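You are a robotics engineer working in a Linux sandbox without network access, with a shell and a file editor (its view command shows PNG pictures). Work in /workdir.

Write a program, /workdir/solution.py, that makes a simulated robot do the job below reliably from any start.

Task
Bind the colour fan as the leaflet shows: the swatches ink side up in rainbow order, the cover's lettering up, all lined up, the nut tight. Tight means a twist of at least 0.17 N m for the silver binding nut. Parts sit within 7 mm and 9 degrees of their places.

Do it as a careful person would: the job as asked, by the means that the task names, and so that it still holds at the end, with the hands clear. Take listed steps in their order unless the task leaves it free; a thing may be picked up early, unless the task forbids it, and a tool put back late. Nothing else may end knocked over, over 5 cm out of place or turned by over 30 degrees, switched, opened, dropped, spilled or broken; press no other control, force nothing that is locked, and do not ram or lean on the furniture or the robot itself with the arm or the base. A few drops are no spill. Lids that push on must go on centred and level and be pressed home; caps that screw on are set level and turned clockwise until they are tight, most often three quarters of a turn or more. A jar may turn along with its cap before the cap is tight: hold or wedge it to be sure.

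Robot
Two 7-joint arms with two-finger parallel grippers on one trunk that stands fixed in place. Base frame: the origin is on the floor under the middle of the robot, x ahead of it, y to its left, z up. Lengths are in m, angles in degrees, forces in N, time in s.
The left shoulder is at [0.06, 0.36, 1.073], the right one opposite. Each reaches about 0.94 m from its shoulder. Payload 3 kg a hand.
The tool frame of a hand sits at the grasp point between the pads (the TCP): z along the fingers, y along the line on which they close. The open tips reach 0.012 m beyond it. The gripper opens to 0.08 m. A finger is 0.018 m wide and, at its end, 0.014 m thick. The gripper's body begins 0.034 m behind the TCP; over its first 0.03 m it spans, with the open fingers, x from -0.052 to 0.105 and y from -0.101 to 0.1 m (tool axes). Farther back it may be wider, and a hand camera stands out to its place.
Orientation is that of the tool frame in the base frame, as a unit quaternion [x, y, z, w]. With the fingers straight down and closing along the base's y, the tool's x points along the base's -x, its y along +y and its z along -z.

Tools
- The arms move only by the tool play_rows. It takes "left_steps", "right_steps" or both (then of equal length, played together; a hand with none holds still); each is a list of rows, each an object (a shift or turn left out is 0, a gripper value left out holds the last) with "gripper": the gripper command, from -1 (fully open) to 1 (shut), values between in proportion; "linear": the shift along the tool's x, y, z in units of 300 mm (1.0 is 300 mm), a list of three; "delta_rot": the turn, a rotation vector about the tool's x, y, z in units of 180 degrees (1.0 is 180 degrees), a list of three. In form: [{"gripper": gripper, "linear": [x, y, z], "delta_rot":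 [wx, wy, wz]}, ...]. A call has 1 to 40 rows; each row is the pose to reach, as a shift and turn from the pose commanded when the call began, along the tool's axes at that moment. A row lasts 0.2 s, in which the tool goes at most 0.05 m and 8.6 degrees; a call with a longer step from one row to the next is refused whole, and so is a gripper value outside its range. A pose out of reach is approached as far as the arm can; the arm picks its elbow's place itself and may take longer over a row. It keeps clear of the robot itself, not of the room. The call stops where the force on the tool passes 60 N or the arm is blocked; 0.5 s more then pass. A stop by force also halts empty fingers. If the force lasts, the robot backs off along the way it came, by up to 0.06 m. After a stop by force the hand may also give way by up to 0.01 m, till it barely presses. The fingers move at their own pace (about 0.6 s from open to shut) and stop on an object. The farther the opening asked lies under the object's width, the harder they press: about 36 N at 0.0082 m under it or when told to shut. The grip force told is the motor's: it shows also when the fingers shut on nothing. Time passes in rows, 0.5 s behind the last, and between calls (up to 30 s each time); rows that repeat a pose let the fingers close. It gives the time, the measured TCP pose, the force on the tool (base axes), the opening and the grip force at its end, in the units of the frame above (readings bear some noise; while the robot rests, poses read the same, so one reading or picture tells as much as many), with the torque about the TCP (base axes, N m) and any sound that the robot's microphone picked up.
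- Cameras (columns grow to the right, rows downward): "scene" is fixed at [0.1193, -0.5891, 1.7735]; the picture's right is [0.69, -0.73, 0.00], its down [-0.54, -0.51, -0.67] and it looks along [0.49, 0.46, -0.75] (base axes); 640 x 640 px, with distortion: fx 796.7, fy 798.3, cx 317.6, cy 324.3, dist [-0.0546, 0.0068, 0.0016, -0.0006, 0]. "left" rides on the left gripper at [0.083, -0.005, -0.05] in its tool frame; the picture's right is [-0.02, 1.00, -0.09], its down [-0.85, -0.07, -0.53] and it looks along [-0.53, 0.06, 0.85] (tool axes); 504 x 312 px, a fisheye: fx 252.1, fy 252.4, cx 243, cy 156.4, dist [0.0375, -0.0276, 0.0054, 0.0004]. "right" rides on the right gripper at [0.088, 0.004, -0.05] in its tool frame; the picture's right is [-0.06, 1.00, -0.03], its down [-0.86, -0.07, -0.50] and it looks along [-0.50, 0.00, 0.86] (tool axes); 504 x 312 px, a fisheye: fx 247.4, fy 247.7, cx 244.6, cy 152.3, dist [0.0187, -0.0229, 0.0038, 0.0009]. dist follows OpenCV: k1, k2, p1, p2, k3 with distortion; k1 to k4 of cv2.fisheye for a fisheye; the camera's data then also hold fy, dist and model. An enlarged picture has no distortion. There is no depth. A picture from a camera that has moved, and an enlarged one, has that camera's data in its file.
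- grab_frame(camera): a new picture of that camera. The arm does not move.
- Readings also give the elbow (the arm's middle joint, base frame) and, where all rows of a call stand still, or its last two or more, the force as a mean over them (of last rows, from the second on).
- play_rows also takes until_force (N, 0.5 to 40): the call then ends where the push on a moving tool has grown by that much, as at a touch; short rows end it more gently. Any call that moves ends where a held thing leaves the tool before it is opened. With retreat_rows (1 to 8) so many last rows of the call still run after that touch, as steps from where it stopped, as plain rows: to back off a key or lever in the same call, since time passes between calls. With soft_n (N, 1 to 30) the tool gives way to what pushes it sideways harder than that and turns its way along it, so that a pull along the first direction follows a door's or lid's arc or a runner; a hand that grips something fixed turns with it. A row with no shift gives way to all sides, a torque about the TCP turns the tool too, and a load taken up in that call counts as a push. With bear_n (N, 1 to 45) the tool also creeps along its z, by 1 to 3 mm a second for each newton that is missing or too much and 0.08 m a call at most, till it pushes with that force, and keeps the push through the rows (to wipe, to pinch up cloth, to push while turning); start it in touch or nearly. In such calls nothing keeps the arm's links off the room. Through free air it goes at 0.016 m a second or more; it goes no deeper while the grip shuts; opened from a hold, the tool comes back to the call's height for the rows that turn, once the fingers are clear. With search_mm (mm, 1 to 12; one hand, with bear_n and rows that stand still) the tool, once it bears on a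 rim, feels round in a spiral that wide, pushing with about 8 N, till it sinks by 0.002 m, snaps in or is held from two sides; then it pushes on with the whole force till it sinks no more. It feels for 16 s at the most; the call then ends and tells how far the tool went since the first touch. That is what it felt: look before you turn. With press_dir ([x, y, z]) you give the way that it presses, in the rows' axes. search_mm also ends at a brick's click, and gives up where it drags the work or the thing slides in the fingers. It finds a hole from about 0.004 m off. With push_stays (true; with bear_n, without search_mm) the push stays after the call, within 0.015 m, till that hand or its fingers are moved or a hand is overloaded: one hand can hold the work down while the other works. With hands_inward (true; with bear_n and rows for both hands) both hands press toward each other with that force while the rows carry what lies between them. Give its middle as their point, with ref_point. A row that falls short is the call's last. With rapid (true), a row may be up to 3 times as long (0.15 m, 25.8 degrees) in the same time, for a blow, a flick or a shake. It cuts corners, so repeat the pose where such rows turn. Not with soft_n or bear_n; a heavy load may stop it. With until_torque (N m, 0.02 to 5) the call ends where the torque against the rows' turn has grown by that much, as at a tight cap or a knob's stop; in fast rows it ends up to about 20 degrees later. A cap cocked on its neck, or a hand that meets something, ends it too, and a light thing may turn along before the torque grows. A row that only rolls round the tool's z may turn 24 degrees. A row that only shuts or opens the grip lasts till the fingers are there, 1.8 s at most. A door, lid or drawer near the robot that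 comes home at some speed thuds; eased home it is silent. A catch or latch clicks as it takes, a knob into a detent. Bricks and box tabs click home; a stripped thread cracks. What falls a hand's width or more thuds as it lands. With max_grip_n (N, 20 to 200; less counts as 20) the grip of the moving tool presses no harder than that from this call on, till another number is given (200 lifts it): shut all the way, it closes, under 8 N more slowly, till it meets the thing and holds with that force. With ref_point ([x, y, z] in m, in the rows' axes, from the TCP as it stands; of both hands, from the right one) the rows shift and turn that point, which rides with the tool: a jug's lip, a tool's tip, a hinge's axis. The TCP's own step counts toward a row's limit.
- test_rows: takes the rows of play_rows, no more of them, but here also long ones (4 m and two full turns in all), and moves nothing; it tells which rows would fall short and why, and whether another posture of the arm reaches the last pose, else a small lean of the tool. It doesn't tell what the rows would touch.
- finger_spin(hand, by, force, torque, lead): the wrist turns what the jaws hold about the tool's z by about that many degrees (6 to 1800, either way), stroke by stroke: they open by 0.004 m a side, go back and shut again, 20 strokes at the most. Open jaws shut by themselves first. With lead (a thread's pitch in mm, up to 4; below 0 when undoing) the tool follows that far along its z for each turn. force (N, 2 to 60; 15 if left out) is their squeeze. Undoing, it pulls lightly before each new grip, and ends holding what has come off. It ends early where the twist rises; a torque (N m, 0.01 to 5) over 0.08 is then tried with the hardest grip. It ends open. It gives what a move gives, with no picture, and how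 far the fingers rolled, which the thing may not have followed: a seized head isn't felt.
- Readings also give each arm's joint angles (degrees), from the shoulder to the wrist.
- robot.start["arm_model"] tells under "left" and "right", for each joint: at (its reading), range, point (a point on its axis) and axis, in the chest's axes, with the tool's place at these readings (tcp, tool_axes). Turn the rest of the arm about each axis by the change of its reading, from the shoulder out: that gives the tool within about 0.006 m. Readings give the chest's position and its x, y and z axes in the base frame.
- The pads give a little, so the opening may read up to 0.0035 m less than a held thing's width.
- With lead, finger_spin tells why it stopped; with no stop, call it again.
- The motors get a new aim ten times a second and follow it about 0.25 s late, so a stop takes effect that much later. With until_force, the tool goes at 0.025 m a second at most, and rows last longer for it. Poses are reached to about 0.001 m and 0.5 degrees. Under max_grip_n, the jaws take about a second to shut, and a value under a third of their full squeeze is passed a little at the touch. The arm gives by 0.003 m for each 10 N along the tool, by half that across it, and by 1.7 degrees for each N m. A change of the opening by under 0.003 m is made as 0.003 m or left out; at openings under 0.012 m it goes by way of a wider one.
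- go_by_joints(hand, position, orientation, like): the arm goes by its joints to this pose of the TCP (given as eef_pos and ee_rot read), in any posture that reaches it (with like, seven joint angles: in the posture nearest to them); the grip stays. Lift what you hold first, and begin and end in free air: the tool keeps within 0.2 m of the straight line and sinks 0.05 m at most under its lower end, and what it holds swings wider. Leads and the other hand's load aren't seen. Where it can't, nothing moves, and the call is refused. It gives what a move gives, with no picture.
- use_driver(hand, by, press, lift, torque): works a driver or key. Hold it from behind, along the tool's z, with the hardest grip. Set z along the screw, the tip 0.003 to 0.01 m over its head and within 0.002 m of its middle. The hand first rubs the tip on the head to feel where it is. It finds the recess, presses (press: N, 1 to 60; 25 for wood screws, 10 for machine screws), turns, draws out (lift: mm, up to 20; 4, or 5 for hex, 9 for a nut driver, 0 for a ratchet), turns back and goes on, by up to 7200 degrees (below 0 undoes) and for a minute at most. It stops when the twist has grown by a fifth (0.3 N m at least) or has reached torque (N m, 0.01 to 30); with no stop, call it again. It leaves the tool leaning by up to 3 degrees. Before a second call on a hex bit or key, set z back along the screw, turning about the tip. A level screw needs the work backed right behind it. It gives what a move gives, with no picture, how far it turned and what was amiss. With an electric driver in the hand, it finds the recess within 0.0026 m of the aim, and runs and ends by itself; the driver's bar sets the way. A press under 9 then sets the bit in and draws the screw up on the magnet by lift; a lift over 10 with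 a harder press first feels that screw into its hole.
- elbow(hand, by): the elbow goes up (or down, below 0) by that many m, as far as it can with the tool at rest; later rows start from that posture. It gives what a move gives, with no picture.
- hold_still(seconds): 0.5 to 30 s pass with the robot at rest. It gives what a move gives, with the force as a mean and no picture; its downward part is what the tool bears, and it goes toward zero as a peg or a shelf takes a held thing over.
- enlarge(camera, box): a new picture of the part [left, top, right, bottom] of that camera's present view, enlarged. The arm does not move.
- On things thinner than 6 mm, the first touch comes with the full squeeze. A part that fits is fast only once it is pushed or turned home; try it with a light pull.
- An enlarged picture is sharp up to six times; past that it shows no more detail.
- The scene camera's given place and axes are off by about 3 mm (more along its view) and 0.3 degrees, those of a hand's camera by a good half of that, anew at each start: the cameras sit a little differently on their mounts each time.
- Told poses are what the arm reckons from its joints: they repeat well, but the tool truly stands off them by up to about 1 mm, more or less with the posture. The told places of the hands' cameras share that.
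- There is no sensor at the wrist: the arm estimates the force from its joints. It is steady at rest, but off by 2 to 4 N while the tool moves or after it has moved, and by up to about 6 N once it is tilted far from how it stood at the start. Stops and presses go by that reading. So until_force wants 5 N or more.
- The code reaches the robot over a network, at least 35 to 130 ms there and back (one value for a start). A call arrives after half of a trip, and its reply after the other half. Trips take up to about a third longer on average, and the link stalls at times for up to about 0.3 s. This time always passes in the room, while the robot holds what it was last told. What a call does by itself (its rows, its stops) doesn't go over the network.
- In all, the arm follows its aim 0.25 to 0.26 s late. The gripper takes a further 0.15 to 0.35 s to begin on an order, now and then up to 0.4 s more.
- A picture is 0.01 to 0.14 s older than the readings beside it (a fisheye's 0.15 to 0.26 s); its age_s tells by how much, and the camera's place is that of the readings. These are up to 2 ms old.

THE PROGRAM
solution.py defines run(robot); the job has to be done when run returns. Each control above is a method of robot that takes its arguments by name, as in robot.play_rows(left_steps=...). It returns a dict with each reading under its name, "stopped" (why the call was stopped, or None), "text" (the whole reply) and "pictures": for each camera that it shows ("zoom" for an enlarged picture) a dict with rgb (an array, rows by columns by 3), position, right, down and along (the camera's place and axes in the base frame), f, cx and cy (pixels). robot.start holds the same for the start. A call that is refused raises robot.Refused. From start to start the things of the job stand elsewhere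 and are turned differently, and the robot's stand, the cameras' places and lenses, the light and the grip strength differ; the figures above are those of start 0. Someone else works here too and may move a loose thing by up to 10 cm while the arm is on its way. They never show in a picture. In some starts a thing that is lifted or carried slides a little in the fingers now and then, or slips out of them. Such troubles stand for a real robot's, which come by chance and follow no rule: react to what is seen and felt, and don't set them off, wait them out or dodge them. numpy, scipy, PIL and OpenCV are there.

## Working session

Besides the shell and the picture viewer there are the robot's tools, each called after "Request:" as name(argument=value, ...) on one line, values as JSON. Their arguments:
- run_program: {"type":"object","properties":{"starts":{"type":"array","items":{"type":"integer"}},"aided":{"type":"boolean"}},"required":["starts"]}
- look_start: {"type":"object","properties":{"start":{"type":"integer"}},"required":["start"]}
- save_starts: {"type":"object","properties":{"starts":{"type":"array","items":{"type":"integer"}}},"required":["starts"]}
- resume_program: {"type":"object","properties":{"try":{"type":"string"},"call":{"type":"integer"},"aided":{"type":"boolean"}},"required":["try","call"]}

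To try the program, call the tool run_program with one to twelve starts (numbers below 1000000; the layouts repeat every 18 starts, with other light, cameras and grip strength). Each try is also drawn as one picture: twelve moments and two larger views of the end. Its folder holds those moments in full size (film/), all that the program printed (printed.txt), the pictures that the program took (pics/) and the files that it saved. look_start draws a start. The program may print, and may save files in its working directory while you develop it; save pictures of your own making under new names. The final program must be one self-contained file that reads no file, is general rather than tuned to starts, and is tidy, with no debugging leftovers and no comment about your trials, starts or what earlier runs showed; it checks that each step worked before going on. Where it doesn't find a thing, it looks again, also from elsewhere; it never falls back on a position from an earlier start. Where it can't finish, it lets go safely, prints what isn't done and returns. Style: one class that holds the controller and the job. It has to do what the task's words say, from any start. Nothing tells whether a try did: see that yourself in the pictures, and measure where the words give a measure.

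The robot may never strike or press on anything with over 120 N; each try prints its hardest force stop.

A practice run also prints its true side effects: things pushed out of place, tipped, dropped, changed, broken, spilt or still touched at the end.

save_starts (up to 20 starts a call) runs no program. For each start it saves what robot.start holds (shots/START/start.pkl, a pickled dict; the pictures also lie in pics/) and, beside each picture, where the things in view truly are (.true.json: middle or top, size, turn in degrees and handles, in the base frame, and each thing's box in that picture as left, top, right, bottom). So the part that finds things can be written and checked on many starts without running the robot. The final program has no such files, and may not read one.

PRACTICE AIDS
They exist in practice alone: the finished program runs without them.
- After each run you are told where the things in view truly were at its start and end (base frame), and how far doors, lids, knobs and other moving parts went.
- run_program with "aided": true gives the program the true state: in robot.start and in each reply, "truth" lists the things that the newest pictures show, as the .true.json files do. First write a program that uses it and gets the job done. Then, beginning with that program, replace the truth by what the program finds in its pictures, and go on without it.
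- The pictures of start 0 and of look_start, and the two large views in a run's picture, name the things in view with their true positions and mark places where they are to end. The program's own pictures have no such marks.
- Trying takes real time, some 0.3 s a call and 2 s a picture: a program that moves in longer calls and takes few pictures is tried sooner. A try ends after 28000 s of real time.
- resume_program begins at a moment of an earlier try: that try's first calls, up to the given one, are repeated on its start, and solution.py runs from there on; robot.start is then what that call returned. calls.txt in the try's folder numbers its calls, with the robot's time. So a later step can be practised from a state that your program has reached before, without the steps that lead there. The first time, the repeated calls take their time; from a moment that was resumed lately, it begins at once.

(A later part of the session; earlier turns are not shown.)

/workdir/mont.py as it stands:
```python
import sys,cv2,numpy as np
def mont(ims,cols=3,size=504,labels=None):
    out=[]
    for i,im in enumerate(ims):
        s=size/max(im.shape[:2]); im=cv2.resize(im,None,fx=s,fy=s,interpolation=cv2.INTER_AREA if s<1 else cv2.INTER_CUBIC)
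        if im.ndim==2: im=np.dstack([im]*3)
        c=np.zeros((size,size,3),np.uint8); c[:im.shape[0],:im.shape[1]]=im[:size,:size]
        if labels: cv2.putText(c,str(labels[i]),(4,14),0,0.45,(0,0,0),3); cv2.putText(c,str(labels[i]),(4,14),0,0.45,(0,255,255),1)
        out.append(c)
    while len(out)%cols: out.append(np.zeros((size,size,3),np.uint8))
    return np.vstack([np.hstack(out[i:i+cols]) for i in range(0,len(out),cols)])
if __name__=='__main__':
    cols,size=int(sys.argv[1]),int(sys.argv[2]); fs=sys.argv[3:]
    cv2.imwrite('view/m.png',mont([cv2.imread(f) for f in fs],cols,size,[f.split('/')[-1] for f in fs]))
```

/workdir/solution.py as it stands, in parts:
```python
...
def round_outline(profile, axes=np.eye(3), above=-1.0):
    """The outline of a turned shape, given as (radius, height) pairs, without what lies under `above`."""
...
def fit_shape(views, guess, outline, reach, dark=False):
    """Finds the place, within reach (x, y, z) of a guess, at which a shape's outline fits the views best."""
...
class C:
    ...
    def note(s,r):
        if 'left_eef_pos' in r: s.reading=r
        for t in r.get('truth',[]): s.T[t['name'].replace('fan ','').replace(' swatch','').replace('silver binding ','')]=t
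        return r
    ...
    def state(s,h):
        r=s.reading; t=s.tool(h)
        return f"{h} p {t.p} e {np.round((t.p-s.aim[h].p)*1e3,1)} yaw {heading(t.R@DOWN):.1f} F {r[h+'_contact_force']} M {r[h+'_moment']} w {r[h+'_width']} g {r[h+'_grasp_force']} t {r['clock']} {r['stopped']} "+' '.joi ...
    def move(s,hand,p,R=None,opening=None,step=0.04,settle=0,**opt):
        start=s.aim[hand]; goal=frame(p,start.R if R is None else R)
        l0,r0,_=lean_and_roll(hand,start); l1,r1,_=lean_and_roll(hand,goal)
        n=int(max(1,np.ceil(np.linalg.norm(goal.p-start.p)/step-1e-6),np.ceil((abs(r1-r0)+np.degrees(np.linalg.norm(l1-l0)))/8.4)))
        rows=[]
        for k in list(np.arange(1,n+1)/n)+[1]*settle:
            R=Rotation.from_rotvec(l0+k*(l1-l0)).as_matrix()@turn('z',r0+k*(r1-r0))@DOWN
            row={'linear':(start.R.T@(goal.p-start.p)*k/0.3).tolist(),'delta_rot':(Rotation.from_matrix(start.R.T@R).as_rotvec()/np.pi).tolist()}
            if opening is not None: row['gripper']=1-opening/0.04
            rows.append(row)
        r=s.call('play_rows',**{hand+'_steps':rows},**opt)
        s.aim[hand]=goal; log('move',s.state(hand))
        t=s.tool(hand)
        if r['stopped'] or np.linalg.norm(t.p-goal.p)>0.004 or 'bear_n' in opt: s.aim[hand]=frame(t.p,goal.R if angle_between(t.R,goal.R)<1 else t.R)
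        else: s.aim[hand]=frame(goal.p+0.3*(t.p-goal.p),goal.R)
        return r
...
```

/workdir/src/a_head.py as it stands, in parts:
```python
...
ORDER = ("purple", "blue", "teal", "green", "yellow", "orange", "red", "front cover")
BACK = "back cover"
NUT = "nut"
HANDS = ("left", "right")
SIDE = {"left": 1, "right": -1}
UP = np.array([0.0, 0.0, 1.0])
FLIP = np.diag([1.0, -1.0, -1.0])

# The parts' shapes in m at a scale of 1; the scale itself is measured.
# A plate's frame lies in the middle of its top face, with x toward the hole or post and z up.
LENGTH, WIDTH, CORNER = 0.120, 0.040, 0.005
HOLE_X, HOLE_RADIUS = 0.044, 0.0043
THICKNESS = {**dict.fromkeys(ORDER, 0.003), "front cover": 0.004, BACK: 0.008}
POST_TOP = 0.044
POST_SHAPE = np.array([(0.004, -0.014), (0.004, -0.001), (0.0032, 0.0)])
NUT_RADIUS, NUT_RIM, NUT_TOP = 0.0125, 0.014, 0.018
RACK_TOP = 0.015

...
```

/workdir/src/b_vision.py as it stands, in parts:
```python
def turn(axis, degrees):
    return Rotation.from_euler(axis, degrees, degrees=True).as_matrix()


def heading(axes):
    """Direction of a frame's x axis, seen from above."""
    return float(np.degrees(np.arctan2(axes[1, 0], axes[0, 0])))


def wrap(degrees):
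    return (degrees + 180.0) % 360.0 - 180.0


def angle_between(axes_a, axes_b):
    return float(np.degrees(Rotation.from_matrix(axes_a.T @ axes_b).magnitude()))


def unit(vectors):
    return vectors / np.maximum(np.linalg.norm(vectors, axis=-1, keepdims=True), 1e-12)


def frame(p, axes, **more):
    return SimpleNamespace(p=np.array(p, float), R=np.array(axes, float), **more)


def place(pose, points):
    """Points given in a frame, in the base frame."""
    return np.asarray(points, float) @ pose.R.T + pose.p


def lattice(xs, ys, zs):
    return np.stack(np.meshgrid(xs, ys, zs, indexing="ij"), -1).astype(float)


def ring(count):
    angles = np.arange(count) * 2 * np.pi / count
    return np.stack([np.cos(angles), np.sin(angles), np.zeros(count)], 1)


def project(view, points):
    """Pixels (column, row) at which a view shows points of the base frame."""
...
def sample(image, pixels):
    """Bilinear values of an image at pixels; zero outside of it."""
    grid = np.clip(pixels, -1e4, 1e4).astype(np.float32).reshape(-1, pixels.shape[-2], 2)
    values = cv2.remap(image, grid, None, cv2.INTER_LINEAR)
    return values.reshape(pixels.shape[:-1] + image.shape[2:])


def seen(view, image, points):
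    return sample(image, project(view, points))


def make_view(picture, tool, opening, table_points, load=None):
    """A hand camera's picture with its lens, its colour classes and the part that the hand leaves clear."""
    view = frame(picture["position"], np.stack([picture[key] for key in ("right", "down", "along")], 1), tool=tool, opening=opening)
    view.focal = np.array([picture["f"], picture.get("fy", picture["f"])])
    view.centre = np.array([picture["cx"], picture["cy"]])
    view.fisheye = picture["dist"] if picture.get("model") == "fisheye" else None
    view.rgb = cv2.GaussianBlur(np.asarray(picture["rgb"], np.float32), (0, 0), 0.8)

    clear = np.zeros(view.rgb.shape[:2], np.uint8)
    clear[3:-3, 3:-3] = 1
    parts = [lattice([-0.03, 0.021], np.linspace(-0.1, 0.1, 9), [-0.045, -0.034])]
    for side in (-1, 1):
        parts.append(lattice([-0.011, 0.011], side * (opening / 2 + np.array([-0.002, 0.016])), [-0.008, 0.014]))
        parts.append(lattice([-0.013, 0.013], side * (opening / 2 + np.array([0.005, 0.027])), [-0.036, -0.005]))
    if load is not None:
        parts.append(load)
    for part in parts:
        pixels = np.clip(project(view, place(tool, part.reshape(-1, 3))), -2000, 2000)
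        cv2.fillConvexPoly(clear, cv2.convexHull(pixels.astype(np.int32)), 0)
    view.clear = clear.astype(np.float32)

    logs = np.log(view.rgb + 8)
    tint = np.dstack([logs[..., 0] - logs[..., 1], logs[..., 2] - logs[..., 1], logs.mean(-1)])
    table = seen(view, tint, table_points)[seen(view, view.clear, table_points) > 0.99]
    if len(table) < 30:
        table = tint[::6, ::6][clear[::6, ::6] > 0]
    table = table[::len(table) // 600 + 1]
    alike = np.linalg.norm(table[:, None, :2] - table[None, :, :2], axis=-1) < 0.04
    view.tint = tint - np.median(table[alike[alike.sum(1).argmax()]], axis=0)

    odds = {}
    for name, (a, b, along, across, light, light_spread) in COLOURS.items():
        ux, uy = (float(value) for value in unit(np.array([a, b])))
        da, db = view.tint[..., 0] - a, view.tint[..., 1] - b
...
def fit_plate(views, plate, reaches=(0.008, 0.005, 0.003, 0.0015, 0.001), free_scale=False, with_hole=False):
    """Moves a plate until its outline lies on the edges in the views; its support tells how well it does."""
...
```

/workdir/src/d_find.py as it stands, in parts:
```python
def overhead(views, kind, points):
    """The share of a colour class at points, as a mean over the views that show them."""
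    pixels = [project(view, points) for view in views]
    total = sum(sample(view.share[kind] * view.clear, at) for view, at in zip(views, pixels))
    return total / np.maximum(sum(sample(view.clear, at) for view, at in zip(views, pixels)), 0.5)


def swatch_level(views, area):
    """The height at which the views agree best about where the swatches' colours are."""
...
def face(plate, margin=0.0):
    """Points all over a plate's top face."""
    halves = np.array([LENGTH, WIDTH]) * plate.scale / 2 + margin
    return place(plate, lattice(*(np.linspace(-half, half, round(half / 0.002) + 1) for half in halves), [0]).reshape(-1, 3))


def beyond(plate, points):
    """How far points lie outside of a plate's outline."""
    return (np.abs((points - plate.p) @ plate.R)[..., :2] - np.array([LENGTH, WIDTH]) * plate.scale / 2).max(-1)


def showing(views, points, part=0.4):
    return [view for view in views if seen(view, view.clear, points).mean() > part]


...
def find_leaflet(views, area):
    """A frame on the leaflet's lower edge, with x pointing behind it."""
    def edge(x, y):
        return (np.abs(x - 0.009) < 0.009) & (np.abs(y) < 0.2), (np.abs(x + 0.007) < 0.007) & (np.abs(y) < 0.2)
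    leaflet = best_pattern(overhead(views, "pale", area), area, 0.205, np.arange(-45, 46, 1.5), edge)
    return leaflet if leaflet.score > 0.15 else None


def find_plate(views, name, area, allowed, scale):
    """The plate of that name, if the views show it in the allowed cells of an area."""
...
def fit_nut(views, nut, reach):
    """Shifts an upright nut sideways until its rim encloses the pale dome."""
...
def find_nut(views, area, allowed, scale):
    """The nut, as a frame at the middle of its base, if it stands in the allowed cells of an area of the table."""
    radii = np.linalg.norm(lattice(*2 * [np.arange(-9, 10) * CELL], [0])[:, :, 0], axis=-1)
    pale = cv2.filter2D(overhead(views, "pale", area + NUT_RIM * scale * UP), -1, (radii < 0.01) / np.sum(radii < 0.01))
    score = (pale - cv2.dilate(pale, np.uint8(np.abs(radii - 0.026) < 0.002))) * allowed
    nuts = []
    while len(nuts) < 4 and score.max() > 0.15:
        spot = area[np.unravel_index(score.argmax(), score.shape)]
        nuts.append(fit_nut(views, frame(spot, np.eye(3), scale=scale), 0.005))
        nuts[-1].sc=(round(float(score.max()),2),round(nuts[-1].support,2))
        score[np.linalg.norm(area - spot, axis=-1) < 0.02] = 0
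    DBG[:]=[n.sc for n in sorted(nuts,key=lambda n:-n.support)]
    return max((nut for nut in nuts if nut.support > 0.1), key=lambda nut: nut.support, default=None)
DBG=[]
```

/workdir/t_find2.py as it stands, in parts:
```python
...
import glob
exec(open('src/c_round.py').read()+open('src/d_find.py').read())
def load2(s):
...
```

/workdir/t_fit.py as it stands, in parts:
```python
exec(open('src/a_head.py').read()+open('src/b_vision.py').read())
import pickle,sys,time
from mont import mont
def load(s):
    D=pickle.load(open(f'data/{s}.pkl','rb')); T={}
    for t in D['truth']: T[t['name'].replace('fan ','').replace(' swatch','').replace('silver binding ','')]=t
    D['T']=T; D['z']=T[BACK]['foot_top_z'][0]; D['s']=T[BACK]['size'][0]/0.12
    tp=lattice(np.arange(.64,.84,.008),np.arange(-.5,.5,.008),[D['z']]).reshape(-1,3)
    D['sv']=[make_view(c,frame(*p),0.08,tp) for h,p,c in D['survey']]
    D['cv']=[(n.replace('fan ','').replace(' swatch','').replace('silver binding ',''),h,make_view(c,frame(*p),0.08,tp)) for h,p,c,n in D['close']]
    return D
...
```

```bash
cd /workdir && python3 - <<'EOF'
s=open('src/a_head.py').read()
s=s.replace("0.0125, 0.014, 0.018","0.0125, 0.0125, 0.018").replace("RACK_TOP = 0.015","RACK_TOP = 0.013\nLEAFLET_LEAN = 0.72")
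s=s.replace('''FLIP = np.diag([1.0, -1.0, -1.0])
''','''FLIP = np.diag([1.0, -1.0, -1.0])
DOWN = np.diag([-1.0, 1.0, -1.0])
''')
s=s[:s.index("\nCELL = ")]+'''TIP = 0.012
SHOULDER = {hand: np.array([0.06, 0.36 * SIDE[hand], 1.073]) for hand in HANDS}

# The part of the room that is searched: cell size, then the ranges of x, y and z.
CELL = 0.003
WORK_DEPTHS, WORK_WIDTHS, WORK_HEIGHTS = (0.46, 1.12), (-0.72, 0.72), (0.66, 0.83)
TRAVEL_HEIGHT = 0.078
GRIP_DEPTH = 0.008
'''
open('src/a_head.py','w').write(s)

s=open('src/b_vision.py').read()
s=s.replace('''def lattice(''','''def relative(origin, pose):
    """A pose of the base frame, in another frame."""
    return frame(**{**vars(pose), "p": (pose.p - origin.p) @ origin.R, "R": origin.R.T @ pose.R})


def absolute(origin, pose):
    """A pose given in a frame, in the base frame."""
    return frame(**{**vars(pose), "p": place(origin, pose.p), "R": origin.R @ pose.R})


def shifted(pose, shift):
    return absolute(frame(shift, np.eye(3)), pose)


def tilt(pose):
    """The angle between a frame's z axis and the vertical."""
    return float(np.degrees(np.arcsin(min(1.0, np.hypot(*pose.R[:2, 2])))))


def levelled(pose):
    return frame(**{**vars(pose), "R": turn("z", heading(pose.R))})


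def lattice(''')
s=s.replace('''def frame(p, axes, **more):
    return SimpleNamespace(p=np.array(p, float), R=np.array(axes, float), **more)''','''def frame(p, R, **more):
    """A pose: its origin p and its axes R, as columns."""
    return SimpleNamespace(p=np.array(p, float), R=np.array(R, float), **more)''')
s=s.replace("def make_view(picture, tool, opening, table_points, load=None):","def make_view(picture, camera, tool, opening, table_points, load=None):")
a=s.index('    view = frame(picture["position"]'); b=s.index("\n",a)
s=s[:a]+"    view = frame(camera.p, camera.R, tool=tool, opening=opening)"+s[b:]
open('src/b_vision.py','w').write(s)
s=open('src/d_find.py').read()
import re
s='\n'.join(l for l in s.split('\n') if 'DBG' not in l and '.sc=' not in l)
s=s.replace("""        nuts.append(fit_nut(views, frame(spot, np.eye(3), scale=scale), 0.005))
""","""        nut = fit_nut(views, frame(spot, np.eye(3), scale=scale), 0.005)
        if nut.support > 0.12:
            nuts[nut.support * score.max() ** 0.5] = nut
""").replace("    nuts = []\n    while len(nuts) < 4 and score.max() > 0.15:","    nuts = {}\n    while score.max() > 0.15:").replace("    return max((nut for nut in nuts if nut.support > 0.1), key=lambda nut: nut.support, default=None)","    return nuts[max(nuts)] if nuts else None")
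open('src/d_find.py','w').write(s)
s=open('t_fit.py').read()
s=s.replace("import pickle,sys,time\n","""import pickle,sys,time
_mv=make_view
def make_view(pic,tool,opening,tp,load=None): return _mv(pic,frame(pic['position'],np.stack([pic[k] for k in ('right','down','along')],1)),tool,opening,tp,load)
""")
open('t_fit.py','w').write(s)
EOF
cat > src/e_hand.py <<'EOF'


def azimuth(hand, point):
    x, y, _ = point - SHOULDER[hand]
    return float(np.degrees(np.arctan2(y, x)))


def lean_and_roll(hand, pose):
    """A tool's lean as a rotation vector, its turn about the vertical, and that turn from the middle of the wrist's range."""
    lean = unit(np.cross(-UP, pose.R[:, 2])) * np.arctan2(np.hypot(*pose.R[:2, 2]), -pose.R[2, 2])
    middle = azimuth(hand, pose.p) - 45 * SIDE[hand]
    twist = wrap(heading(Rotation.from_rotvec(-lean).as_matrix() @ pose.R @ DOWN) - middle)
    return lean, middle + twist, twist


def strain(hand, pose):
    """0 for a pose that the arm reaches with ease, up to 1 at its limits, and infinite beyond them."""
    along_x, along_y, along_z = (pose.p - SHOULDER[hand]) @ pose.R
    wrist = np.hypot(np.hypot(along_x, along_y) - 0.088, along_z - 0.207)
    worst = max(0.0, (wrist - 0.675) / 0.033, (abs(lean_and_roll(hand, pose)[2]) - 148) / 10)
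    return worst if worst <= 1 else np.inf


def hand_boxes(opening):
    """The hand's parts in the tool frame: their ranges of x and of y, and how far they reach along z."""
    boxes = [(-0.026, 0.026, -0.103, 0.103, -0.031), (-0.054, 0.107, -0.021, 0.021, -0.041)]
    for half_width, inner, outer, reach in ((0.009, 0, 0.0145, TIP), (0.011, 0, 0.021, -0.006), (0.012, 0.01, 0.027, -0.015)):
        near, far = opening / 2 + inner, opening / 2 + outer
        boxes += [(-half_width, half_width, near, far, reach), (-half_width, half_width, -far, -near, reach)]
    return np.array(boxes)


def free_advance(pose, opening, obstacles, table, margin):
    """How far the hand could go on along its z until it meets an obstacle or the table; below 0 if it is past that."""
    x0, x1, y0, y1, reach = hand_boxes(opening).T
    x, y, z = ((obstacles - pose.p) @ pose.R).T[..., None]
    under = (x > x0 - margin) & (x < x1 + margin) & (y > y0 - margin) & (y < y1 + margin)
    lowest = min(place(pose, np.stack([xs, ys, reach], 1))[:, 2].min() for xs in (x0, x1) for ys in (y0, y1))
    return float(np.min((z - reach)[under], initial=(table - lowest) / pose.R[2, 2]))


def can_thread(held):
    """Whether a plate lies in the hand with its hole in view and square enough to the fingers."""
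    hole = place(held, [HOLE_X * held.scale, 0, 0])
    return held.R[0, 0] > 0.9 and tilt(held) < 7 and 0.031 < hole[0] < 0.073


def plate_grips(plate):
    """Ways to take a plate by its long edges, as tool poses in its frame, each with a cost."""
    half = LENGTH * plate.scale / 2
    for along in np.linspace(0.004 - half, half - 0.004, 39):
        for yaw in (0, 180):
            for pitch in (0, -12, 12, -24, 24):
                axes = turn("z", yaw) @ FLIP @ turn("y", pitch)
                grip = frame([along, 0, -GRIP_DEPTH] - TIP * axes[:, 2], axes, width=WIDTH * plate.scale, spare=GRIP_DEPTH - 0.0012)
                direct = can_thread(relative(grip, frame([0, 0, 0], np.eye(3), scale=plate.scale)))
                grip.cost = (15 * abs(along + 0.008) + abs(pitch) / 15 + 300 * max(0, abs(along) + 0.012 - half)
                             + (0 if direct else 3))
                yield grip


def round_grips(centre, width, pitches):
    """Ways to take an upright round thing, as tool poses in the frame that its centre is given in."""
    for yaw in range(0, 360, 15):
        for pitch in pitches:
            axes = turn("z", yaw) @ FLIP @ turn("y", pitch)
            yield frame(centre - 0.003 * axes[:, 2], axes, width=width, spare=0.002, cost=abs(pitch) / 6)


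def plate_pushes(plate):
    """Ways to push a plate with shut fingers: off what it leans on sideways, else along itself."""
    sideways = abs(plate.R[2, 1]) > 0.07
    if sideways:
        side = np.sign(plate.R[2, 1])
        edges = [([along, side * WIDTH / 2, 0], -side * plate.R[:, 1]) for along in np.arange(-0.045, 0.046, 0.0075)]
    else:
        edges = [([side * LENGTH / 2, 0, 0], -side * plate.R[:, 0]) for side in (-1, 1)]
    for edge, inward in edges:
        way = unit(inward * [1, 1, 0])
        start = place(plate, np.array(edge) * plate.scale) - 0.015 * way + (TIP - GRIP_DEPTH) * UP
        for yaw in (0, 180):
            for pitch in (0, -15, 15):
                axes = turn("z", np.degrees(np.arctan2(way[1], way[0])) + yaw) @ FLIP @ turn("y", pitch)
                yield frame(start, axes, width=0.0, spare=GRIP_DEPTH - 0.0012, way=way * (0.035 if sideways else 0.024),
                            cost=abs(pitch) / 15 + (40 * abs(edge[0]) if sideways else 0))
EOF
cat > src/f_class.py <<'EOF'


class Trouble(Exception):
    """A step did not work out."""


class FanBinder:
    """Controls the two arms and does the job."""

    def __init__(self, robot):
        self.robot = robot
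        self.reading = robot.start
        self.aim = {hand: self.tool(hand) for hand in HANDS}
        self.mount = {}
        self.camera_error = {hand: np.zeros(3) for hand in HANDS}
        self.table = float(np.mean(WORK_HEIGHTS))
        self.area = lattice(np.arange(*WORK_DEPTHS, CELL), np.arange(*WORK_WIDTHS, CELL), [self.table])[:, :, 0]
        self.allowed = np.ones(self.area.shape[:2], bool)
        self.bare = (np.abs(self.area[..., 0] - 0.74) < 0.1) & (np.abs(self.area[..., 1]) < 0.55)
        self.leaflet = np.zeros((0, 3))
        self.racks = np.zeros(self.area.shape[:2], bool)
        self.scale = 1.0
        self.parts = {}
        self.stacked = [BACK]
        self.held = dict.fromkeys(HANDS)
        self.failed_grips = []

    # Moving

    def call(self, control, **arguments):
        try:
            reply = getattr(self.robot, control)(**arguments)
        except self.robot.Refused as refusal:
            raise Trouble(f"the robot refused a step ({refusal})") from refusal
        if "left_eef_pos" in reply:
            self.reading = reply
        return reply

    def tool(self, hand):
        return frame(self.reading[f"{hand}_eef_pos"], Rotation.from_quat(self.reading[f"{hand}_ee_rot"]).as_matrix())

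    def opening(self, hand):
        return self.reading[f"{hand}_width"]

    def move(self, hand, goal, step=0.04, settle=0, **options):
        """Moves a hand on a straight line, turning within its wrist's range. Tells whether it got there."""
        start = self.aim[hand]
        (lean_a, roll_a, _), (lean_b, roll_b, _) = lean_and_roll(hand, start), lean_and_roll(hand, goal)
        swing = np.hypot(roll_b - roll_a, np.degrees(np.linalg.norm(lean_b - lean_a)))
        count = int(np.clip(np.ceil(max(np.linalg.norm(goal.p - start.p) / step, swing / 8.1)), 1, 40))
        rows = []
        for part in ([k / count for k in range(1, count + 1)] + [1.0] * settle)[:40]:
            axes = (Rotation.from_rotvec(lean_a + part * (lean_b - lean_a)).as_matrix()
                    @ turn("z", roll_a + part * (roll_b - roll_a)) @ DOWN)
            rows.append({"linear": ((goal.p - start.p) @ start.R * part / 0.3).tolist(),
                         "delta_rot": (Rotation.from_matrix(start.R.T @ axes).as_rotvec() / np.pi).tolist()})
        stopped = self.call("play_rows", **{f"{hand}_steps": rows}, **options)["stopped"]
        tool = self.tool(hand)
        arrived = not stopped and np.linalg.norm(tool.p - goal.p) < 0.004 and angle_between(tool.R, goal.R) < 3
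        # Rows count from the commanded pose, which is not told, so it is tracked and drawn toward the measured one.
        drift = Rotation.from_matrix(goal.R.T @ tool.R).as_rotvec()
        self.aim[hand] = frame(0.8 * goal.p + 0.2 * tool.p, goal.R @ Rotation.from_rotvec(0.2 * drift).as_matrix()) if arrived else tool
        load = self.held[hand]
        if load and ("left the tool" in (stopped or "") or self.opening(hand) < load.width - 0.005):
            self.held[hand] = None
            self.parts[load.name] = absolute(shifted(tool, (self.table + 0.012 - tool.p[2]) * UP), load)
            raise Trouble(f"the {load.name} slipped out of the fingers")
        if not arrived and not options:
            raise Trouble(f"the {hand} arm was held up")
        return arrived

    def feel(self, hand, goal, step=0.0015):
        """Moves slowly and stops at a touch. Tells whether the way was free."""
        return self.move(hand, goal, step, until_force=5)

    def rise(self, hand, height=TRAVEL_HEIGHT):
        missing = self.table + height - self.aim[hand].p[2]
        if missing > 0.002:
            self.move(hand, shifted(self.aim[hand], missing * UP), 0.02)

    def park(self, hand):
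        rest = frame([0.42, 0.55 * SIDE[hand], self.table + 0.22], DOWN)
        if np.linalg.norm(self.aim[hand].p - rest.p) > 0.05:
            self.rise(hand)
            self.move(hand, rest)

    def travel(self, hand, goal):
        """Goes to a pose over the top of the things on the table, with the other hand out of the way."""
        self.park(HANDS[1 - HANDS.index(hand)])
        self.rise(hand)
        missing = self.table + TRAVEL_HEIGHT - goal.p[2]
        if missing > 0:
            self.move(hand, shifted(goal, missing * UP))
        self.move(hand, goal, 0.015 if missing > 0 else 0.04, settle=2)

    def jaws(self, hand, opening, force=200):
        self.call("play_rows", **{f"{hand}_steps": [{"gripper": float(np.clip(1 - opening / 0.04, -1, 1))}]}, max_grip_n=force)
        return self.opening(hand)

    def holding_at(self, hand, pose):
        """The tool pose that brings what a hand holds to a pose."""
        axes = pose.R @ self.held[hand].R.T
        return frame(pose.p - axes @ self.held[hand].p, axes)

    # Seeing

    def look(self, hand):
        picture = self.call("enlarge", camera=hand, box=[94, 0, 394, 300])["pictures"]["zoom"]
        axes = Rotation.from_matrix(np.stack([picture[key] for key in ("right", "down", "along")], 1)).as_matrix()
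        camera = frame(picture["position"], axes)
        tool = absolute(camera, self.mount.setdefault(hand, relative(camera, self.tool(hand))))
        camera = shifted(camera, -tool.R @ self.camera_error[hand])
        return make_view(picture, camera, tool, self.opening(hand), self.area[::3, ::3][self.bare[::3, ::3]])

    def sweep(self, hand, x=0.58, ys=(0.08, 0.25, 0.42)):
        """Views of a hand's half of the table."""
        self.jaws(hand, 0.06)
        views = []
        for y in ys:
            self.travel(hand, frame([x, y * SIDE[hand], self.table + 0.255], DOWN))
            views.append(self.look(hand))
        return views

    def calibrate(self, hand, views):
        """Corrects a camera's told place by where it sees its own hand's pads."""
        errors = []
        for view in views:
            whole = frame(**{**vars(view), "clear": np.ones_like(view.clear)})
            errors.append(relative(view.tool, fit_shape([whole], view.tool.p, pad_outline, [0.0064] * 3, dark=True)).p)
        self.camera_error[hand] += np.median(errors, axis=0)
        for view in views:
            view.p -= view.tool.R @ np.median(errors, axis=0)

    def survey(self):
        """Measures the table, the parts' size and the leaflet's place, and finds the parts."""
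        views = []
        for hand in HANDS:
            self.rise(hand, 0.22)
        for hand in HANDS:
            own = self.sweep(hand)
            self.calibrate(hand, own)
            views += own
        self.area[..., 2] = swatch_level(views, self.area) - 0.004
        plates = [find_plate(views, name, self.area, self.allowed, 1.0) for name in ORDER[:-1]]
        plates = [fit_plate(showing(views, face(plate)), plate, (0.004, 0.003, 0.002, 0.002, 0.001), free_scale=True)
                  for plate in plates if plate and len(showing(views, face(plate))) > 1]
        if len(plates) < 3:
            raise Trouble("the swatches were not found")
        self.scale = float(np.median([plate.scale for plate in plates])) + 0.006
        top = np.percentile([plate.p[2] for plate in plates], 70)
        self.table = self.area[..., 2] = float(top - (RACK_TOP + THICKNESS[ORDER[0]]) * self.scale)
        leaflet = find_leaflet(views, self.area)
        if leaflet:
            x, y, _ = np.moveaxis((self.area - leaflet.p) @ leaflet.R, -1, 0)
            self.allowed = (x < -0.003) | (np.abs(y) > 0.26 + x)
            sheet = lattice([-0.006], np.arange(-0.26, 0.26, 0.012), np.arange(0, 0.14, 0.012)).reshape(-1, 3)
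            self.leaflet = place(leaflet, sheet + np.outer(sheet[:, 2], [LEAFLET_LEAN, 0, 0]))
        self.note(views)
        self.bare = (overhead(views, "table", self.area) > 0.3) & self.allowed
        if BACK in self.parts:
            self.bare |= (beyond(self.parts[BACK], self.area) < 0.014) & self.allowed & ~self.racks

    def loose(self):
        """Names of the parts that lie in the open: the top of the stack and what is still to go on it."""
        held = [load.name for load in self.held.values() if load]
        return [name for name in (BACK, *ORDER, NUT) if name not in self.stacked[:-1] + held]

    def note(self, views, around=None):
        """Notes the racks and the parts that views show, on the whole table or around a point. Gives the parts' names."""
        cells = np.s_[:, :]
        if around is not None:
            middle = np.clip(np.round((around - self.area[0, 0])[:2] / CELL).astype(int), 0, self.allowed.shape)
            cells = tuple(slice(max(0, index - 60), index + 60) for index in middle)
        area, allowed = self.area[cells], self.allowed[cells]
        rails = area + RACK_TOP * self.scale * UP
        visible = sum(seen(view, view.clear, rails) for view in views) > 0.99
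        self.racks[cells][visible] = ((overhead(views, "wood", rails) > 0.6) & allowed)[visible]
        found = []
        for name in self.loose():
            if name == NUT:
                part = find_nut(views, area, allowed, self.scale)
            else:
                level = self.stack_height() if name == self.stacked[-1] else 0.011
                part = find_plate(views, name, area + level * UP, allowed, self.scale)
            if part and (name == NUT or showing(views, face(part), 0.8)):
                if name == self.stacked[-1] != BACK and part.R[:, 0] @ self.top.R[:, 0] < 0:
                    part.R = part.R @ turn("z", 180)
                self.parts[name] = part
                found.append(name)
                if name != NUT:
                    self.racks[cells][beyond(part, rails) < 0.004] = False
        return found

    def viewpoint(self, point, aside=0):
        """A free hand, and a pose from which its camera has a good view of a point of the table."""
        target = np.array([*point[:2], self.table + 0.01])
        hands = sorted((hand for hand in HANDS if not self.held[hand]), key=lambda hand: np.linalg.norm(point - SHOULDER[hand]))
        for pitch, distance in ((0, 0.095), (10, 0.095), (20, 0.1), (30, 0.11), (30, 0.2), (30, 0.3)):
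            for hand in hands:
                axes = turn("z", azimuth(hand, point) + aside) @ DOWN @ turn("y", -pitch)
                pose = frame(target - distance * axes[:, 2], axes)
                if strain(hand, pose) < 0.8:
                    return hand, pose
        raise Trouble("a part lies out of reach")

    def find(self, name):
        """Looks at a part from close by, then from another side; searches the table if it is not where it was."""
        for search in (None, (0.58, (0.08, 0.25, 0.42)), (0.5, (0.0, 0.17, 0.34, 0.55))):
            if search:
                self.note([view for hand in HANDS if not self.held[hand] for view in self.sweep(hand, *search)])
            for aside in (0, 35, -35) if name in self.parts else ():
                expected = self.parts[name].p
                hand, pose = self.viewpoint(expected, aside)
                self.travel(hand, pose)
                if name in self.note([self.look(hand)], expected):
                    part = self.parts[name]
                    if np.linalg.norm((part.p - expected)[:2]) < 0.04 and part.support > (0.25 if name == NUT else 0.6):
                        return part
        raise Trouble(f"the {name} was not found")

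    @property
    def top(self):
        return self.parts[self.stacked[-1]]

    def stack_height(self):
        return sum(THICKNESS[name] for name in self.stacked) * self.scale

    def post(self):
        """The middle of the post's top."""
        return np.array([*place(self.top, [HOLE_X * self.scale, 0, 0])[:2], self.table + POST_TOP * self.scale])

    # Planning

    def obstacles(self, without):
        """Points on the tops of all that stands on the table, but for one part."""
        clouds = [self.leaflet, self.area[self.racks] + RACK_TOP * self.scale * UP]
        for name in self.loose():
            if name in self.parts and name != without:
                part = self.parts[name]
                disc = np.concatenate([NUT_RADIUS * ring(16), 0.005 * ring(6)])
                clouds.append(part.p + (disc + NUT_TOP * UP) * self.scale if name == NUT else face(part) + 0.0015 * UP)
                if name == self.stacked[-1]:
                    clouds.append(self.post() + 0.006 * ring(6))
        return np.concatenate(clouds)

    def choose_grip(self, part, grips, gaps, extra=lambda hand, pose: 0):
        """The cheapest of some grips on a part that a hand reaches and has room for, with a gap beside each finger."""
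        obstacles = self.obstacles(part.name)
        obstacles = obstacles[np.linalg.norm(obstacles - part.p, axis=1) < 0.22]
        best, lowest = None, np.inf
        for grip in sorted(grips, key=lambda grip: grip.cost):
            if grip.cost >= lowest:
                break
            pose = absolute(part, grip)
            effort, hand = min((strain(hand, pose) + extra(hand, pose) + np.linalg.norm(pose.p - SHOULDER[hand]), hand) for hand in HANDS)
            effort += 2 * sum(np.linalg.norm(pose.p - point) < 0.008 for point in self.failed_grips)
            for gap in gaps if effort < np.inf else ():
                opening = grip.width + 2 * gap if grip.width else 0.0
                short = max(0.0, -free_advance(pose, opening, obstacles, self.table, min(gap, 0.004)))
                cost = grip.cost + effort + (0.0018 / gap) ** 2 + 2 * (short / grip.spare) ** 2
                if short < grip.spare and cost < lowest:
                    best, lowest = frame(**{**vars(grip), "hand": hand, "opening": opening, "cost": cost}), cost
        return best

    def room(self, without):
        """For each cell, how far the bare table reaches around it."""
        bare = self.bare.copy()
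        cells = np.round((self.obstacles(without) - self.area[0, 0])[:, :2] / CELL).astype(int)
        bare[tuple(np.clip(cells, 0, np.array(bare.shape) - 1).T)] = False
        return cv2.distanceTransform(np.uint8(bare), cv2.DIST_L2, 5) * CELL

    def cramp(self, room, pose):
        """How much room a part and the fingers beside it lack at a pose."""
        needs = np.array([(0, 0.05)] if pose.name == NUT else [(-0.045, 0.05), (-0.02, 0.055), (0.01, 0.05), (0.045, 0.04)])
        cells = (place(pose, np.outer(needs[:, 0], [1, 0, 0])) - self.area[0, 0])[:, 1::-1] / CELL
        return float(np.max(needs[:, 1] - sample(room, cells), initial=0))

    def choose_spot(self, part, headings, cost):
        """The best free place on the table for a part, by a cost of its pose there."""
        room = self.room(part.name)
        height = 0.0 if part.name == NUT else self.stack_height() if part.name == self.stacked[-1] else THICKNESS[part.name] * self.scale
        poses = [frame(point + height * UP, axes, name=part.name, scale=self.scale)
                 for axes in (turn("z", yaw) for yaw in headings) for point in self.area[::4, ::4][room[::4, ::4] > 0.03]]
        best, lowest = None, np.inf
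        for first, index in sorted((150 * self.cramp(room, pose) + 2 * np.linalg.norm((pose.p - part.p)[:2]), index)
                                   for index, pose in enumerate(poses)):
            if first >= lowest:
                break
            total = first + cost(poses[index])
            if total < lowest:
                best, lowest = poses[index], total
        if best is None:
            raise Trouble(f"there is no free place for the {part.name}")
        return best

    def work_strain(self, pose):
        """How hard it is for both arms to work on a stack at a pose."""
        tools = [absolute(levelled(pose), frame([along, across, 0.02], FLIP)) for along in (-0.03, 0.045) for across in (-0.035, 0.035)]
        return max(strain(hand, tool) for hand in HANDS for tool in tools)

    # Taking and putting down

    def take(self, part, grip):
        """Looks at a part once more from just over it, and takes and lifts it."""
        hand = grip.hand
        self.jaws(hand, grip.opening)
        self.travel(hand, absolute(absolute(part, grip), frame([0, 0, -0.035], np.eye(3))))
        view = self.look(hand)
        again = fit_nut([view], part, 0.006) if part.name == NUT else fit_plate([view], part)
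        if again.support < (0.2 if part.name == NUT else 0.5) or np.linalg.norm(again.p - part.p) > 0.006:
            raise Trouble(f"the {part.name} is not where it was")
        part = self.parts[part.name] = levelled(again) if tilt(again) < 2.5 or part.name in self.stacked else again
        pose = absolute(part, grip)
        self.failed_grips.append(pose.p)
        self.move(hand, shifted(pose, -0.02 * pose.R[:, 2]), 0.008)
        self.feel(hand, pose, 0.002)
        if relative(self.tool(hand), pose).p[2] > grip.spare + 0.0005:
            raise Trouble(f"the fingers did not get beside the {part.name}")
        width = self.jaws(hand, max(0.0, grip.width - 0.012))
        if abs(width + 0.001 - grip.width) > 0.003:
            self.jaws(hand, grip.opening)
            raise Trouble(f"the fingers missed the {part.name}")
        self.failed_grips.pop()
        self.held[hand] = frame(**{**vars(relative(self.tool(hand), part)), "width": width})
        self.move(hand, shifted(self.aim[hand], 0.012 * UP), 0.004)
        self.rise(hand)
        return hand

    def release(self, hand, gap=0.005):
        load, self.held[hand] = self.held[hand], None
        self.parts[load.name] = absolute(self.tool(hand), load)
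        self.jaws(hand, load.width + 2 * gap)
        self.move(hand, shifted(self.aim[hand], 0.015 * UP), 0.005)
        self.rise(hand)

    def put_down(self, hand, spot=None):
        """Sets what a hand holds on the table: at a given spot, or nearby where it is easy to take again."""
        def cost(pose):
            again = absolute(pose, frame([0, 0, 0], FLIP))
            return 2 * strain(hand, self.holding_at(hand, pose)) + 2 * min(strain(either, again) for either in HANDS)

        if spot is None:
            part = absolute(self.tool(hand), self.held[hand])
            spot = self.choose_spot(part, heading(part.R) + np.array([0, -30, 30, -60, 60]), cost)
        pose = self.holding_at(hand, spot)
        self.travel(hand, shifted(pose, 0.03 * UP))
        self.feel(hand, shifted(pose, -0.005 * UP), 0.002)
        self.release(hand)

    def check_load(self, hand):
        """Looks how a plate lies in the hand. Gives the view, with the plate masked out."""
        view, load = self.look(hand), self.held[hand]
        plate = absolute(view.tool, load)
        for reaches in ((0.008, 0.004, 0.002), (0.025, 0.015, 0.01, 0.006, 0.004, 0.002)):
            plate = fit_plate([view], fit_plate([view], plate, reaches), (0.001, 0.0005), with_hole=True)
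            if plate.support > 0.55:
                self.held[hand] = frame(**vars(relative(view.tool, plate)), width=load.width)
                hide(view, np.concatenate([face(plate, 0.002) - depth * plate.R[:, 2] for depth in (0, 0.004)]))
                return view
        raise Trouble(f"the {load.name} does not lie in the hand as it should")

    def push(self, plate):
        """Pushes a plate to where the fingers can get at it."""
        pushes = [relative(plate, push) for push in plate_pushes(plate)]
        obstacles, outlook = self.obstacles(plate.name), {}
        for push in pushes:
            if tuple(push.way) not in outlook:
                moved = shifted(plate, push.way)
                grip = self.choose_grip(moved, plate_grips(moved), (0.003,))
                blocked = (beyond(moved, obstacles) < 0) & (beyond(plate, obstacles) > 0) & (obstacles[:, 2] > plate.p[2])
                outlook[tuple(push.way)] = (grip.cost if grip else 12) + 6 * blocked.any()
            push.cost += outlook[tuple(push.way)]
        push = self.choose_grip(plate, pushes, (0.003, 0.001))
        if push is None:
            raise Trouble(f"the fingers cannot get at the {plate.name}")
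        hand, start = push.hand, absolute(plate, push)
        self.failed_grips.append(start.p)
        self.jaws(hand, 0.0)
        self.travel(hand, shifted(start, 0.025 * UP))
        if not self.feel(hand, start, 0.002):
            self.move(hand, shifted(self.aim[hand], 0.001 * UP))
        self.move(hand, shifted(self.aim[hand], push.way + 0.006 * unit(push.way)), 0.003, until_force=8)
        self.move(hand, shifted(self.aim[hand], 0.002 * UP - 0.003 * unit(push.way)))
        self.rise(hand)

    def fetch(self, name):
        """Takes a plate so that it can be threaded, by way of a push or a free spot of the table if need be."""
        for _ in range(6):
            plate = self.find(name)
            plate = levelled(plate) if tilt(plate) < 2.5 else plate
            grip = self.choose_grip(plate, plate_grips(plate), (0.004, 0.0027, 0.0016))
            if grip is None or grip.cost > 9:
                self.push(plate)
                continue
            hand = self.take(plate, grip)
            self.check_load(hand)
            if can_thread(self.held[hand], 0.003):
                return hand
            self.put_down(hand)
        raise Trouble(f"no good hold on the {name} was found")

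    # Stacking

    def place_stack(self):
        """Carries the back cover by its post to where both arms can work on it, unless it lies there already."""
        def work_cost(pose):
            return 2 * self.work_strain(pose) + abs(wrap(heading(pose.R) - 180)) / 60

        def carried(hand, pose):
            return min(3.0, strain(hand, absolute(spot, relative(top, pose))))

        for _ in range(4):
            top = levelled(self.find(self.stacked[-1]))
            spot = self.choose_spot(top, range(120, 241, 15), work_cost)
            room = self.room(top.name)
            if work_cost(top) + 150 * self.cramp(room, top) < work_cost(spot) + 150 * self.cramp(room, spot) + 1.2:
                return
            grips = round_grips((self.post() - 0.003 * UP - top.p) @ top.R, 2 * POST_SHAPE[0, 0] * self.scale, (0, -12, 12, -24, 24, -36, 36))
            grip = self.choose_grip(top, grips, (0.008,), carried)
            if grip is None:
                raise Trouble("the back cover is out of reach")
            hand = self.take(top, grip)
            self.put_down(hand, spot if strain(hand, self.holding_at(hand, spot)) <= 1 else None)
        raise Trouble("the back cover does not stay where both arms reach it")

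    def over_post(self, hand, post, across, height):
        """The tool pose that holds a plate lined up with the stack, its hole's lower rim beside or over the post's top."""
        load, axes = self.held[hand], levelled(self.top).R
        if not can_thread(load, 0.006):
            raise Trouble(f"the {load.name} has slid in the fingers")
        tool = axes @ load.R.T
        if angle_between(tool, self.aim[hand].R) < 1:
            tool = self.aim[hand].R
        hole = place(load, np.array([HOLE_X, 0, -THICKNESS[load.name]]) * self.scale)
        return frame(post + axes @ [0, across, height] - tool @ hole, tool)

    def sight_post(self, views):
        """Fits the stack and its post to views. Gives the post's top, or None if the stack is not there."""
        top = fit_plate(views, self.top)
        if top.support < 0.55 or tilt(top) > 5:
            return None
        self.parts[top.name] = top
        guess = place(top, [HOLE_X * self.scale, 0, 0]) + (POST_TOP * self.scale - self.stack_height()) * UP
        post = fit_shape(views, guess, round_outline(POST_SHAPE * self.scale, above=-0.01), (0.0008, 0.0008, 0.0024))
        return post.p if post.support > 0.45 else guess

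    def locate_post(self, hand):
        """Looks at the post past both sides of the plate in hand."""
        for _ in range(2):
            self.travel(hand, self.over_post(hand, self.post(), 0.042 * SIDE[hand] * np.sign(self.top.R[1, 1]), 0.012))
            views = [self.check_load(hand)]
            if fit_plate(views, self.top).support > 0.5:
                self.move(hand, self.over_post(hand, self.post(), -0.042 * SIDE[hand] * np.sign(self.top.R[1, 1]), 0.012), settle=2)
                post = self.sight_post(views + [self.check_load(hand)])
                if post is not None:
                    return post
            if self.work_strain(self.find(self.top.name)) > 1:
                break
        raise Trouble("the stack is not where it was")

    def thread(self, hand):
        """Brings the hole of the plate in hand over the post and lowers the plate onto the stack."""
        for _ in range(5):
            post, lag = self.locate_post(hand), np.zeros(3)
            self.move(hand, self.over_post(hand, post, 0, 0.012))
            for _ in range(4):
                self.move(hand, shifted(self.over_post(hand, post, 0, 0.007), lag), 0.006)
                self.move(hand, shifted(self.over_post(hand, post, 0, 0.0018), lag), 0.002, settle=1)
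                tool = self.check_load(hand).tool
                wanted = self.over_post(hand, post, 0, 0.0018)
                hole = place(absolute(tool, self.held[hand]), [HOLE_X * self.scale, 0, 0])
                if np.linalg.norm((hole - post)[:2]) < 0.0004:
                    break
                lag = (self.aim[hand].p - wanted.p + 0.85 * (post - hole)) * [1, 1, 0]
            free = self.feel(hand, shifted(self.aim[hand], -0.009 * UP), 0.001)
            plate = absolute(self.check_load(hand).tool, self.held[hand])
            if free and place(plate, [HOLE_X * self.scale, 0, 0])[2] < post[2] - 0.001:
                drop = plate.p[2] - self.table - self.stack_height() - THICKNESS[plate.name] * self.scale
                self.feel(hand, shifted(self.aim[hand], -drop * UP), 0.002)
                return
            self.move(hand, shifted(self.aim[hand], 0.018 * UP), 0.003)
        raise Trouble("the hole did not go over the post")

    def add_plate(self, name):
        """Puts one more plate on the post and checks that it lies on the stack."""
        if self.work_strain(self.top) > 1:
            self.place_stack()
        hand = self.fetch(name)
        self.thread(hand)
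        post = self.post()
        self.release(hand)
        self.rise(hand, 0.11)
        level = self.table + self.stack_height() + THICKNESS[name] * self.scale
        expected = levelled(shifted(self.parts[name], (level - self.parts[name].p[2]) * UP))
        self.move(hand, self.aim[hand])
        plate = fit_plate([self.look(hand)], expected, (0.012, 0.008, 0.005, 0.003, 0.0015, 0.001))
        hole = place(plate, [HOLE_X * self.scale, 0, 0])
        if plate.support < 0.5 or tilt(plate) > 5 or abs(hole[2] - level) > 0.005 or np.linalg.norm((hole - post)[:2]) > 0.008:
            raise Trouble(f"the {name} does not lie flat on the stack")
        self.parts[name] = plate
        self.stacked.append(name)
        self.failed_grips.clear()

#NUT
    # The job

    def let_go(self):
        """Puts down whatever is in the hands and lifts them clear."""
        for hand in HANDS:
            self.rise(hand)
        for hand in HANDS:
            if self.held[hand]:
                self.put_down(hand)

    def persist(self, step, *arguments):
        """Does a step, beginning it anew when it runs into trouble. Gives the last trouble if it never works."""
        trouble = None
        for _ in range(8):
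            try:
                if trouble:
                    self.let_go()
                step(*arguments)
                return None
            except Trouble as error:
                trouble = error
        return trouble

    def run(self):
        steps = [("finding the parts", self.survey), ("placing the back cover", self.place_stack),
                 *((f"adding the {name}", self.add_plate, name) for name in ORDER)]
        for index, (_, *step) in enumerate(steps):
            trouble = self.persist(*step)
            if trouble:
                print(f"Stopped because {trouble}. Not done: {', '.join(step[0] for step in steps[index:])}.")
                break
        self.persist(self.let_go)
        for hand in HANDS:
            self.persist(self.park, hand)


def run(robot):
    FanBinder(robot).run()
EOF
python3 - <<'EOF'
s=open('/workdir/src/e_hand.py').read()
s=s.replace("def can_thread(held):","def can_thread(held, leeway=0.0):").replace("0.031 < hole[0] < 0.073","0.032 - leeway < hole[0] < 0.07 + leeway")
open('/workdir/src/e_hand.py','w').write(s)
s=open('/workdir/src/b_vision.py').read()
a=s.index("    clear = np.zeros(view.rgb"); b=s.index("    logs = np.log")
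s=s[:a]+'''    view.clear = np.zeros(view.rgb.shape[:2], np.float32)
    view.clear[3:-3, 3:-3] = 1
    hide(view, place(tool, lattice([-0.03, 0.021], np.linspace(-0.1, 0.1, 9), [-0.045, -0.034])))
    for side in (-1, 1):
        hide(view, place(tool, lattice([-0.011, 0.011], side * (opening / 2 + np.array([-0.002, 0.016])), [-0.008, 0.014])))
        hide(view, place(tool, lattice([-0.013, 0.013], side * (opening / 2 + np.array([0.005, 0.027])), [-0.036, -0.005])))

'''+s[b:]
s=s.replace("[clear[::6, ::6] > 0]","[view.clear[::6, ::6] > 0]").replace("table_points, load=None):","table_points):")
s=s.replace("def make_view(",'''def hide(view, points):
    """Marks the part of a view that a body with these corners covers."""
    pixels = np.clip(project(view, points.reshape(-1, 3)), -2000, 2000)
    cv2.fillConvexPoly(view.clear, cv2.convexHull(pixels.astype(np.int32)), 0)


def make_view(''')
open('/workdir/src/b_vision.py','w').write(s)
s=open('/workdir/t_fit.py').read().replace("tool,opening,tp,load)","tool,opening,tp)"); open('/workdir/t_fit.py','w').write(s)
EOF
touch src/g_nut.py
cat > dev.py <<'EOF'


import pickle, sys, time, traceback
LOG=open('log.txt','w')
def log(*a): print(*a,file=LOG,flush=True)
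def mm(v): return '['+' '.join(f'{x*1e3:.1f}' for x in v)+']'
def show(x):
    if isinstance(x,SimpleNamespace):
        if hasattr(x,'rgb'): return f'v{x.n}'
        return f"<{getattr(x,'name','')}{mm(x.p)} h{heading(x.R):.1f} t{tilt(x):.1f}"+''.join(f" {k[:3]}={getattr(x,k):.3g}" for k in('support','cost','opening') if hasattr(x,k))+(' '+x.hand if hasattr(x,'hand') else '')+'>'
    if isinstance(x,np.ndarray) and x.shape==(3,): return mm(x)
    if isinstance(x,(list,tuple)): return '('+','.join(map(show,x))+')'
    if isinstance(x,float): return f'{x:.4g}'
    return str(x) if isinstance(x,(str,int,bool,np.bool_,type(None))) else '.'
class Dev(FanBinder):
    def __init__(s,robot):
        super().__init__(robot); s.n=0; s.calls=0; s.T={}; s.depth=0
    def call(s,control,**kw):
        s.calls+=1; r=super().call(control,**kw)
        for t in r.get('truth',[]): s.T[t['name'].replace('fan ','').replace(' swatch','').replace('silver binding ','')]=t
        if control=='enlarge': s.pic=r['pictures']['zoom']
        else:
            h=kw.get('hand') or ('left' if 'left_steps' in kw else 'right'); t=s.tool(h)
            log(' '*s.depth+f"#{s.calls} {control} {h} {mm(t.p)} y{heading(t.R@DOWN):.1f} t{tilt(t):.1f} F{r[h+'_contact_force']} Mz{r[h+'_moment'][2]} w{r[h+'_width']} g{r[h+'_grasp_force']} @{r['clock']} {(r['stopped'] or '')[:110]}"+(' TEXT '+' / '.join(l for l in r['text'].split('\n') if not l.startswith(('left_','right_','chest','clock'))) if control!='play_rows' or 'search_mm' in kw else '')+''.join(f' SOUND {v}' for k,v in r.items() if 'sound' in k or 'heard' in k or 'micro' in k))
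        return r
    def look(s,hand):
        v=super().look(hand); s.n+=1; v.n=s.n
        pic=dict(s.pic); rgb=pic.pop('rgb'); cv2.imwrite(f'v{s.n:03d}.jpg',np.asarray(rgb,np.uint8)[:,:,::-1],[cv2.IMWRITE_JPEG_QUALITY,95,cv2.IMWRITE_JPEG_SAMPLING_FACTOR,0x111111])
        with open('views.pkl','ab') as f: pickle.dump((s.n,pic,frame(v.p,v.R),v.tool,v.opening,hand,s.held[hand]),f)
        return v
    def survey(s):
        super().survey(); log('SURVEY',s.table,s.scale,{h:mm(e) for h,e in s.camera_error.items()},[n for n in (BACK,*ORDER,NUT) if n not in s.parts])
        if BACK in s.T: log('TRUE',s.T[BACK]['foot_top_z'][0],s.T[BACK]['size'][0]/0.12)
    def persist(s,step,*a):
        r=super().persist(step,*a); s.save(); return r
    def save(s):
        with open('states.pkl','ab') as f: pickle.dump({k:v for k,v in vars(s).items() if k not in('robot','pic','area','reading')},f)
        log('SAVED',s.calls,s.stacked[-1])
def traced(name):
    f=getattr(Dev,name)
    def g(s,*a,**k):
        if name in OPEN: log(' '*s.depth+name.upper(),*map(show,a))
        s.depth+=1
        try: r=f(s,*a,**k)
        except Trouble as e:
            if not hasattr(e,'seen'): e.seen=1; log('TROUBLE',name,e,'#',s.calls,'v',s.n)
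            raise
        finally: s.depth-=1
        more=''
        if name=='check_load': more=show(s.held[a[0]])
        if name=='find' and a[0] in s.T: t=s.T[a[0]]; more=f"true {t['centre']} {wrap(t['yaw']+180)} {t['tilt']}"
        if name=='sight_post': more=show(s.top)+mm(place(s.top,[HOLE_X*s.scale,0,0]))
        if r is not None: log(' '*s.depth+name,'->',show(r),f'v{s.n}',more)
        return r
    setattr(Dev,name,g)
OPEN=('take','put_down','push','fetch','place_stack','thread','add_plate','square','fetch_nut','set_nut','tighten','bind','inspect','turn_over')
for _n in OPEN+('find','note','choose_grip','choose_spot','check_load','sight_post'):
    if hasattr(Dev,_n): traced(_n)
def run(robot):
    t=time.time(); d=Dev(robot)
    try: d.run()
    except Exception: log('CRASH',traceback.format_exc()); raise
    log('END',d.reading['clock'],round(time.time()-t),round(time.process_time()),d.stacked)
EOF
cat > build.py <<'EOF'
import sys
s=''.join(open(f'src/{n}.py').read() for n in('a_head','b_vision','c_round','d_find','e_hand','f_class')).replace('#NUT\n',open('src/g_nut.py').read())
open('core.py','w').write(s)
for f in sys.argv[1:]: s+=open(f).read()
compile(s,'solution.py','exec'); open('solution.py','w').write(s)
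EOF
python3 build.py dev.py
```

```text
(no output)
```

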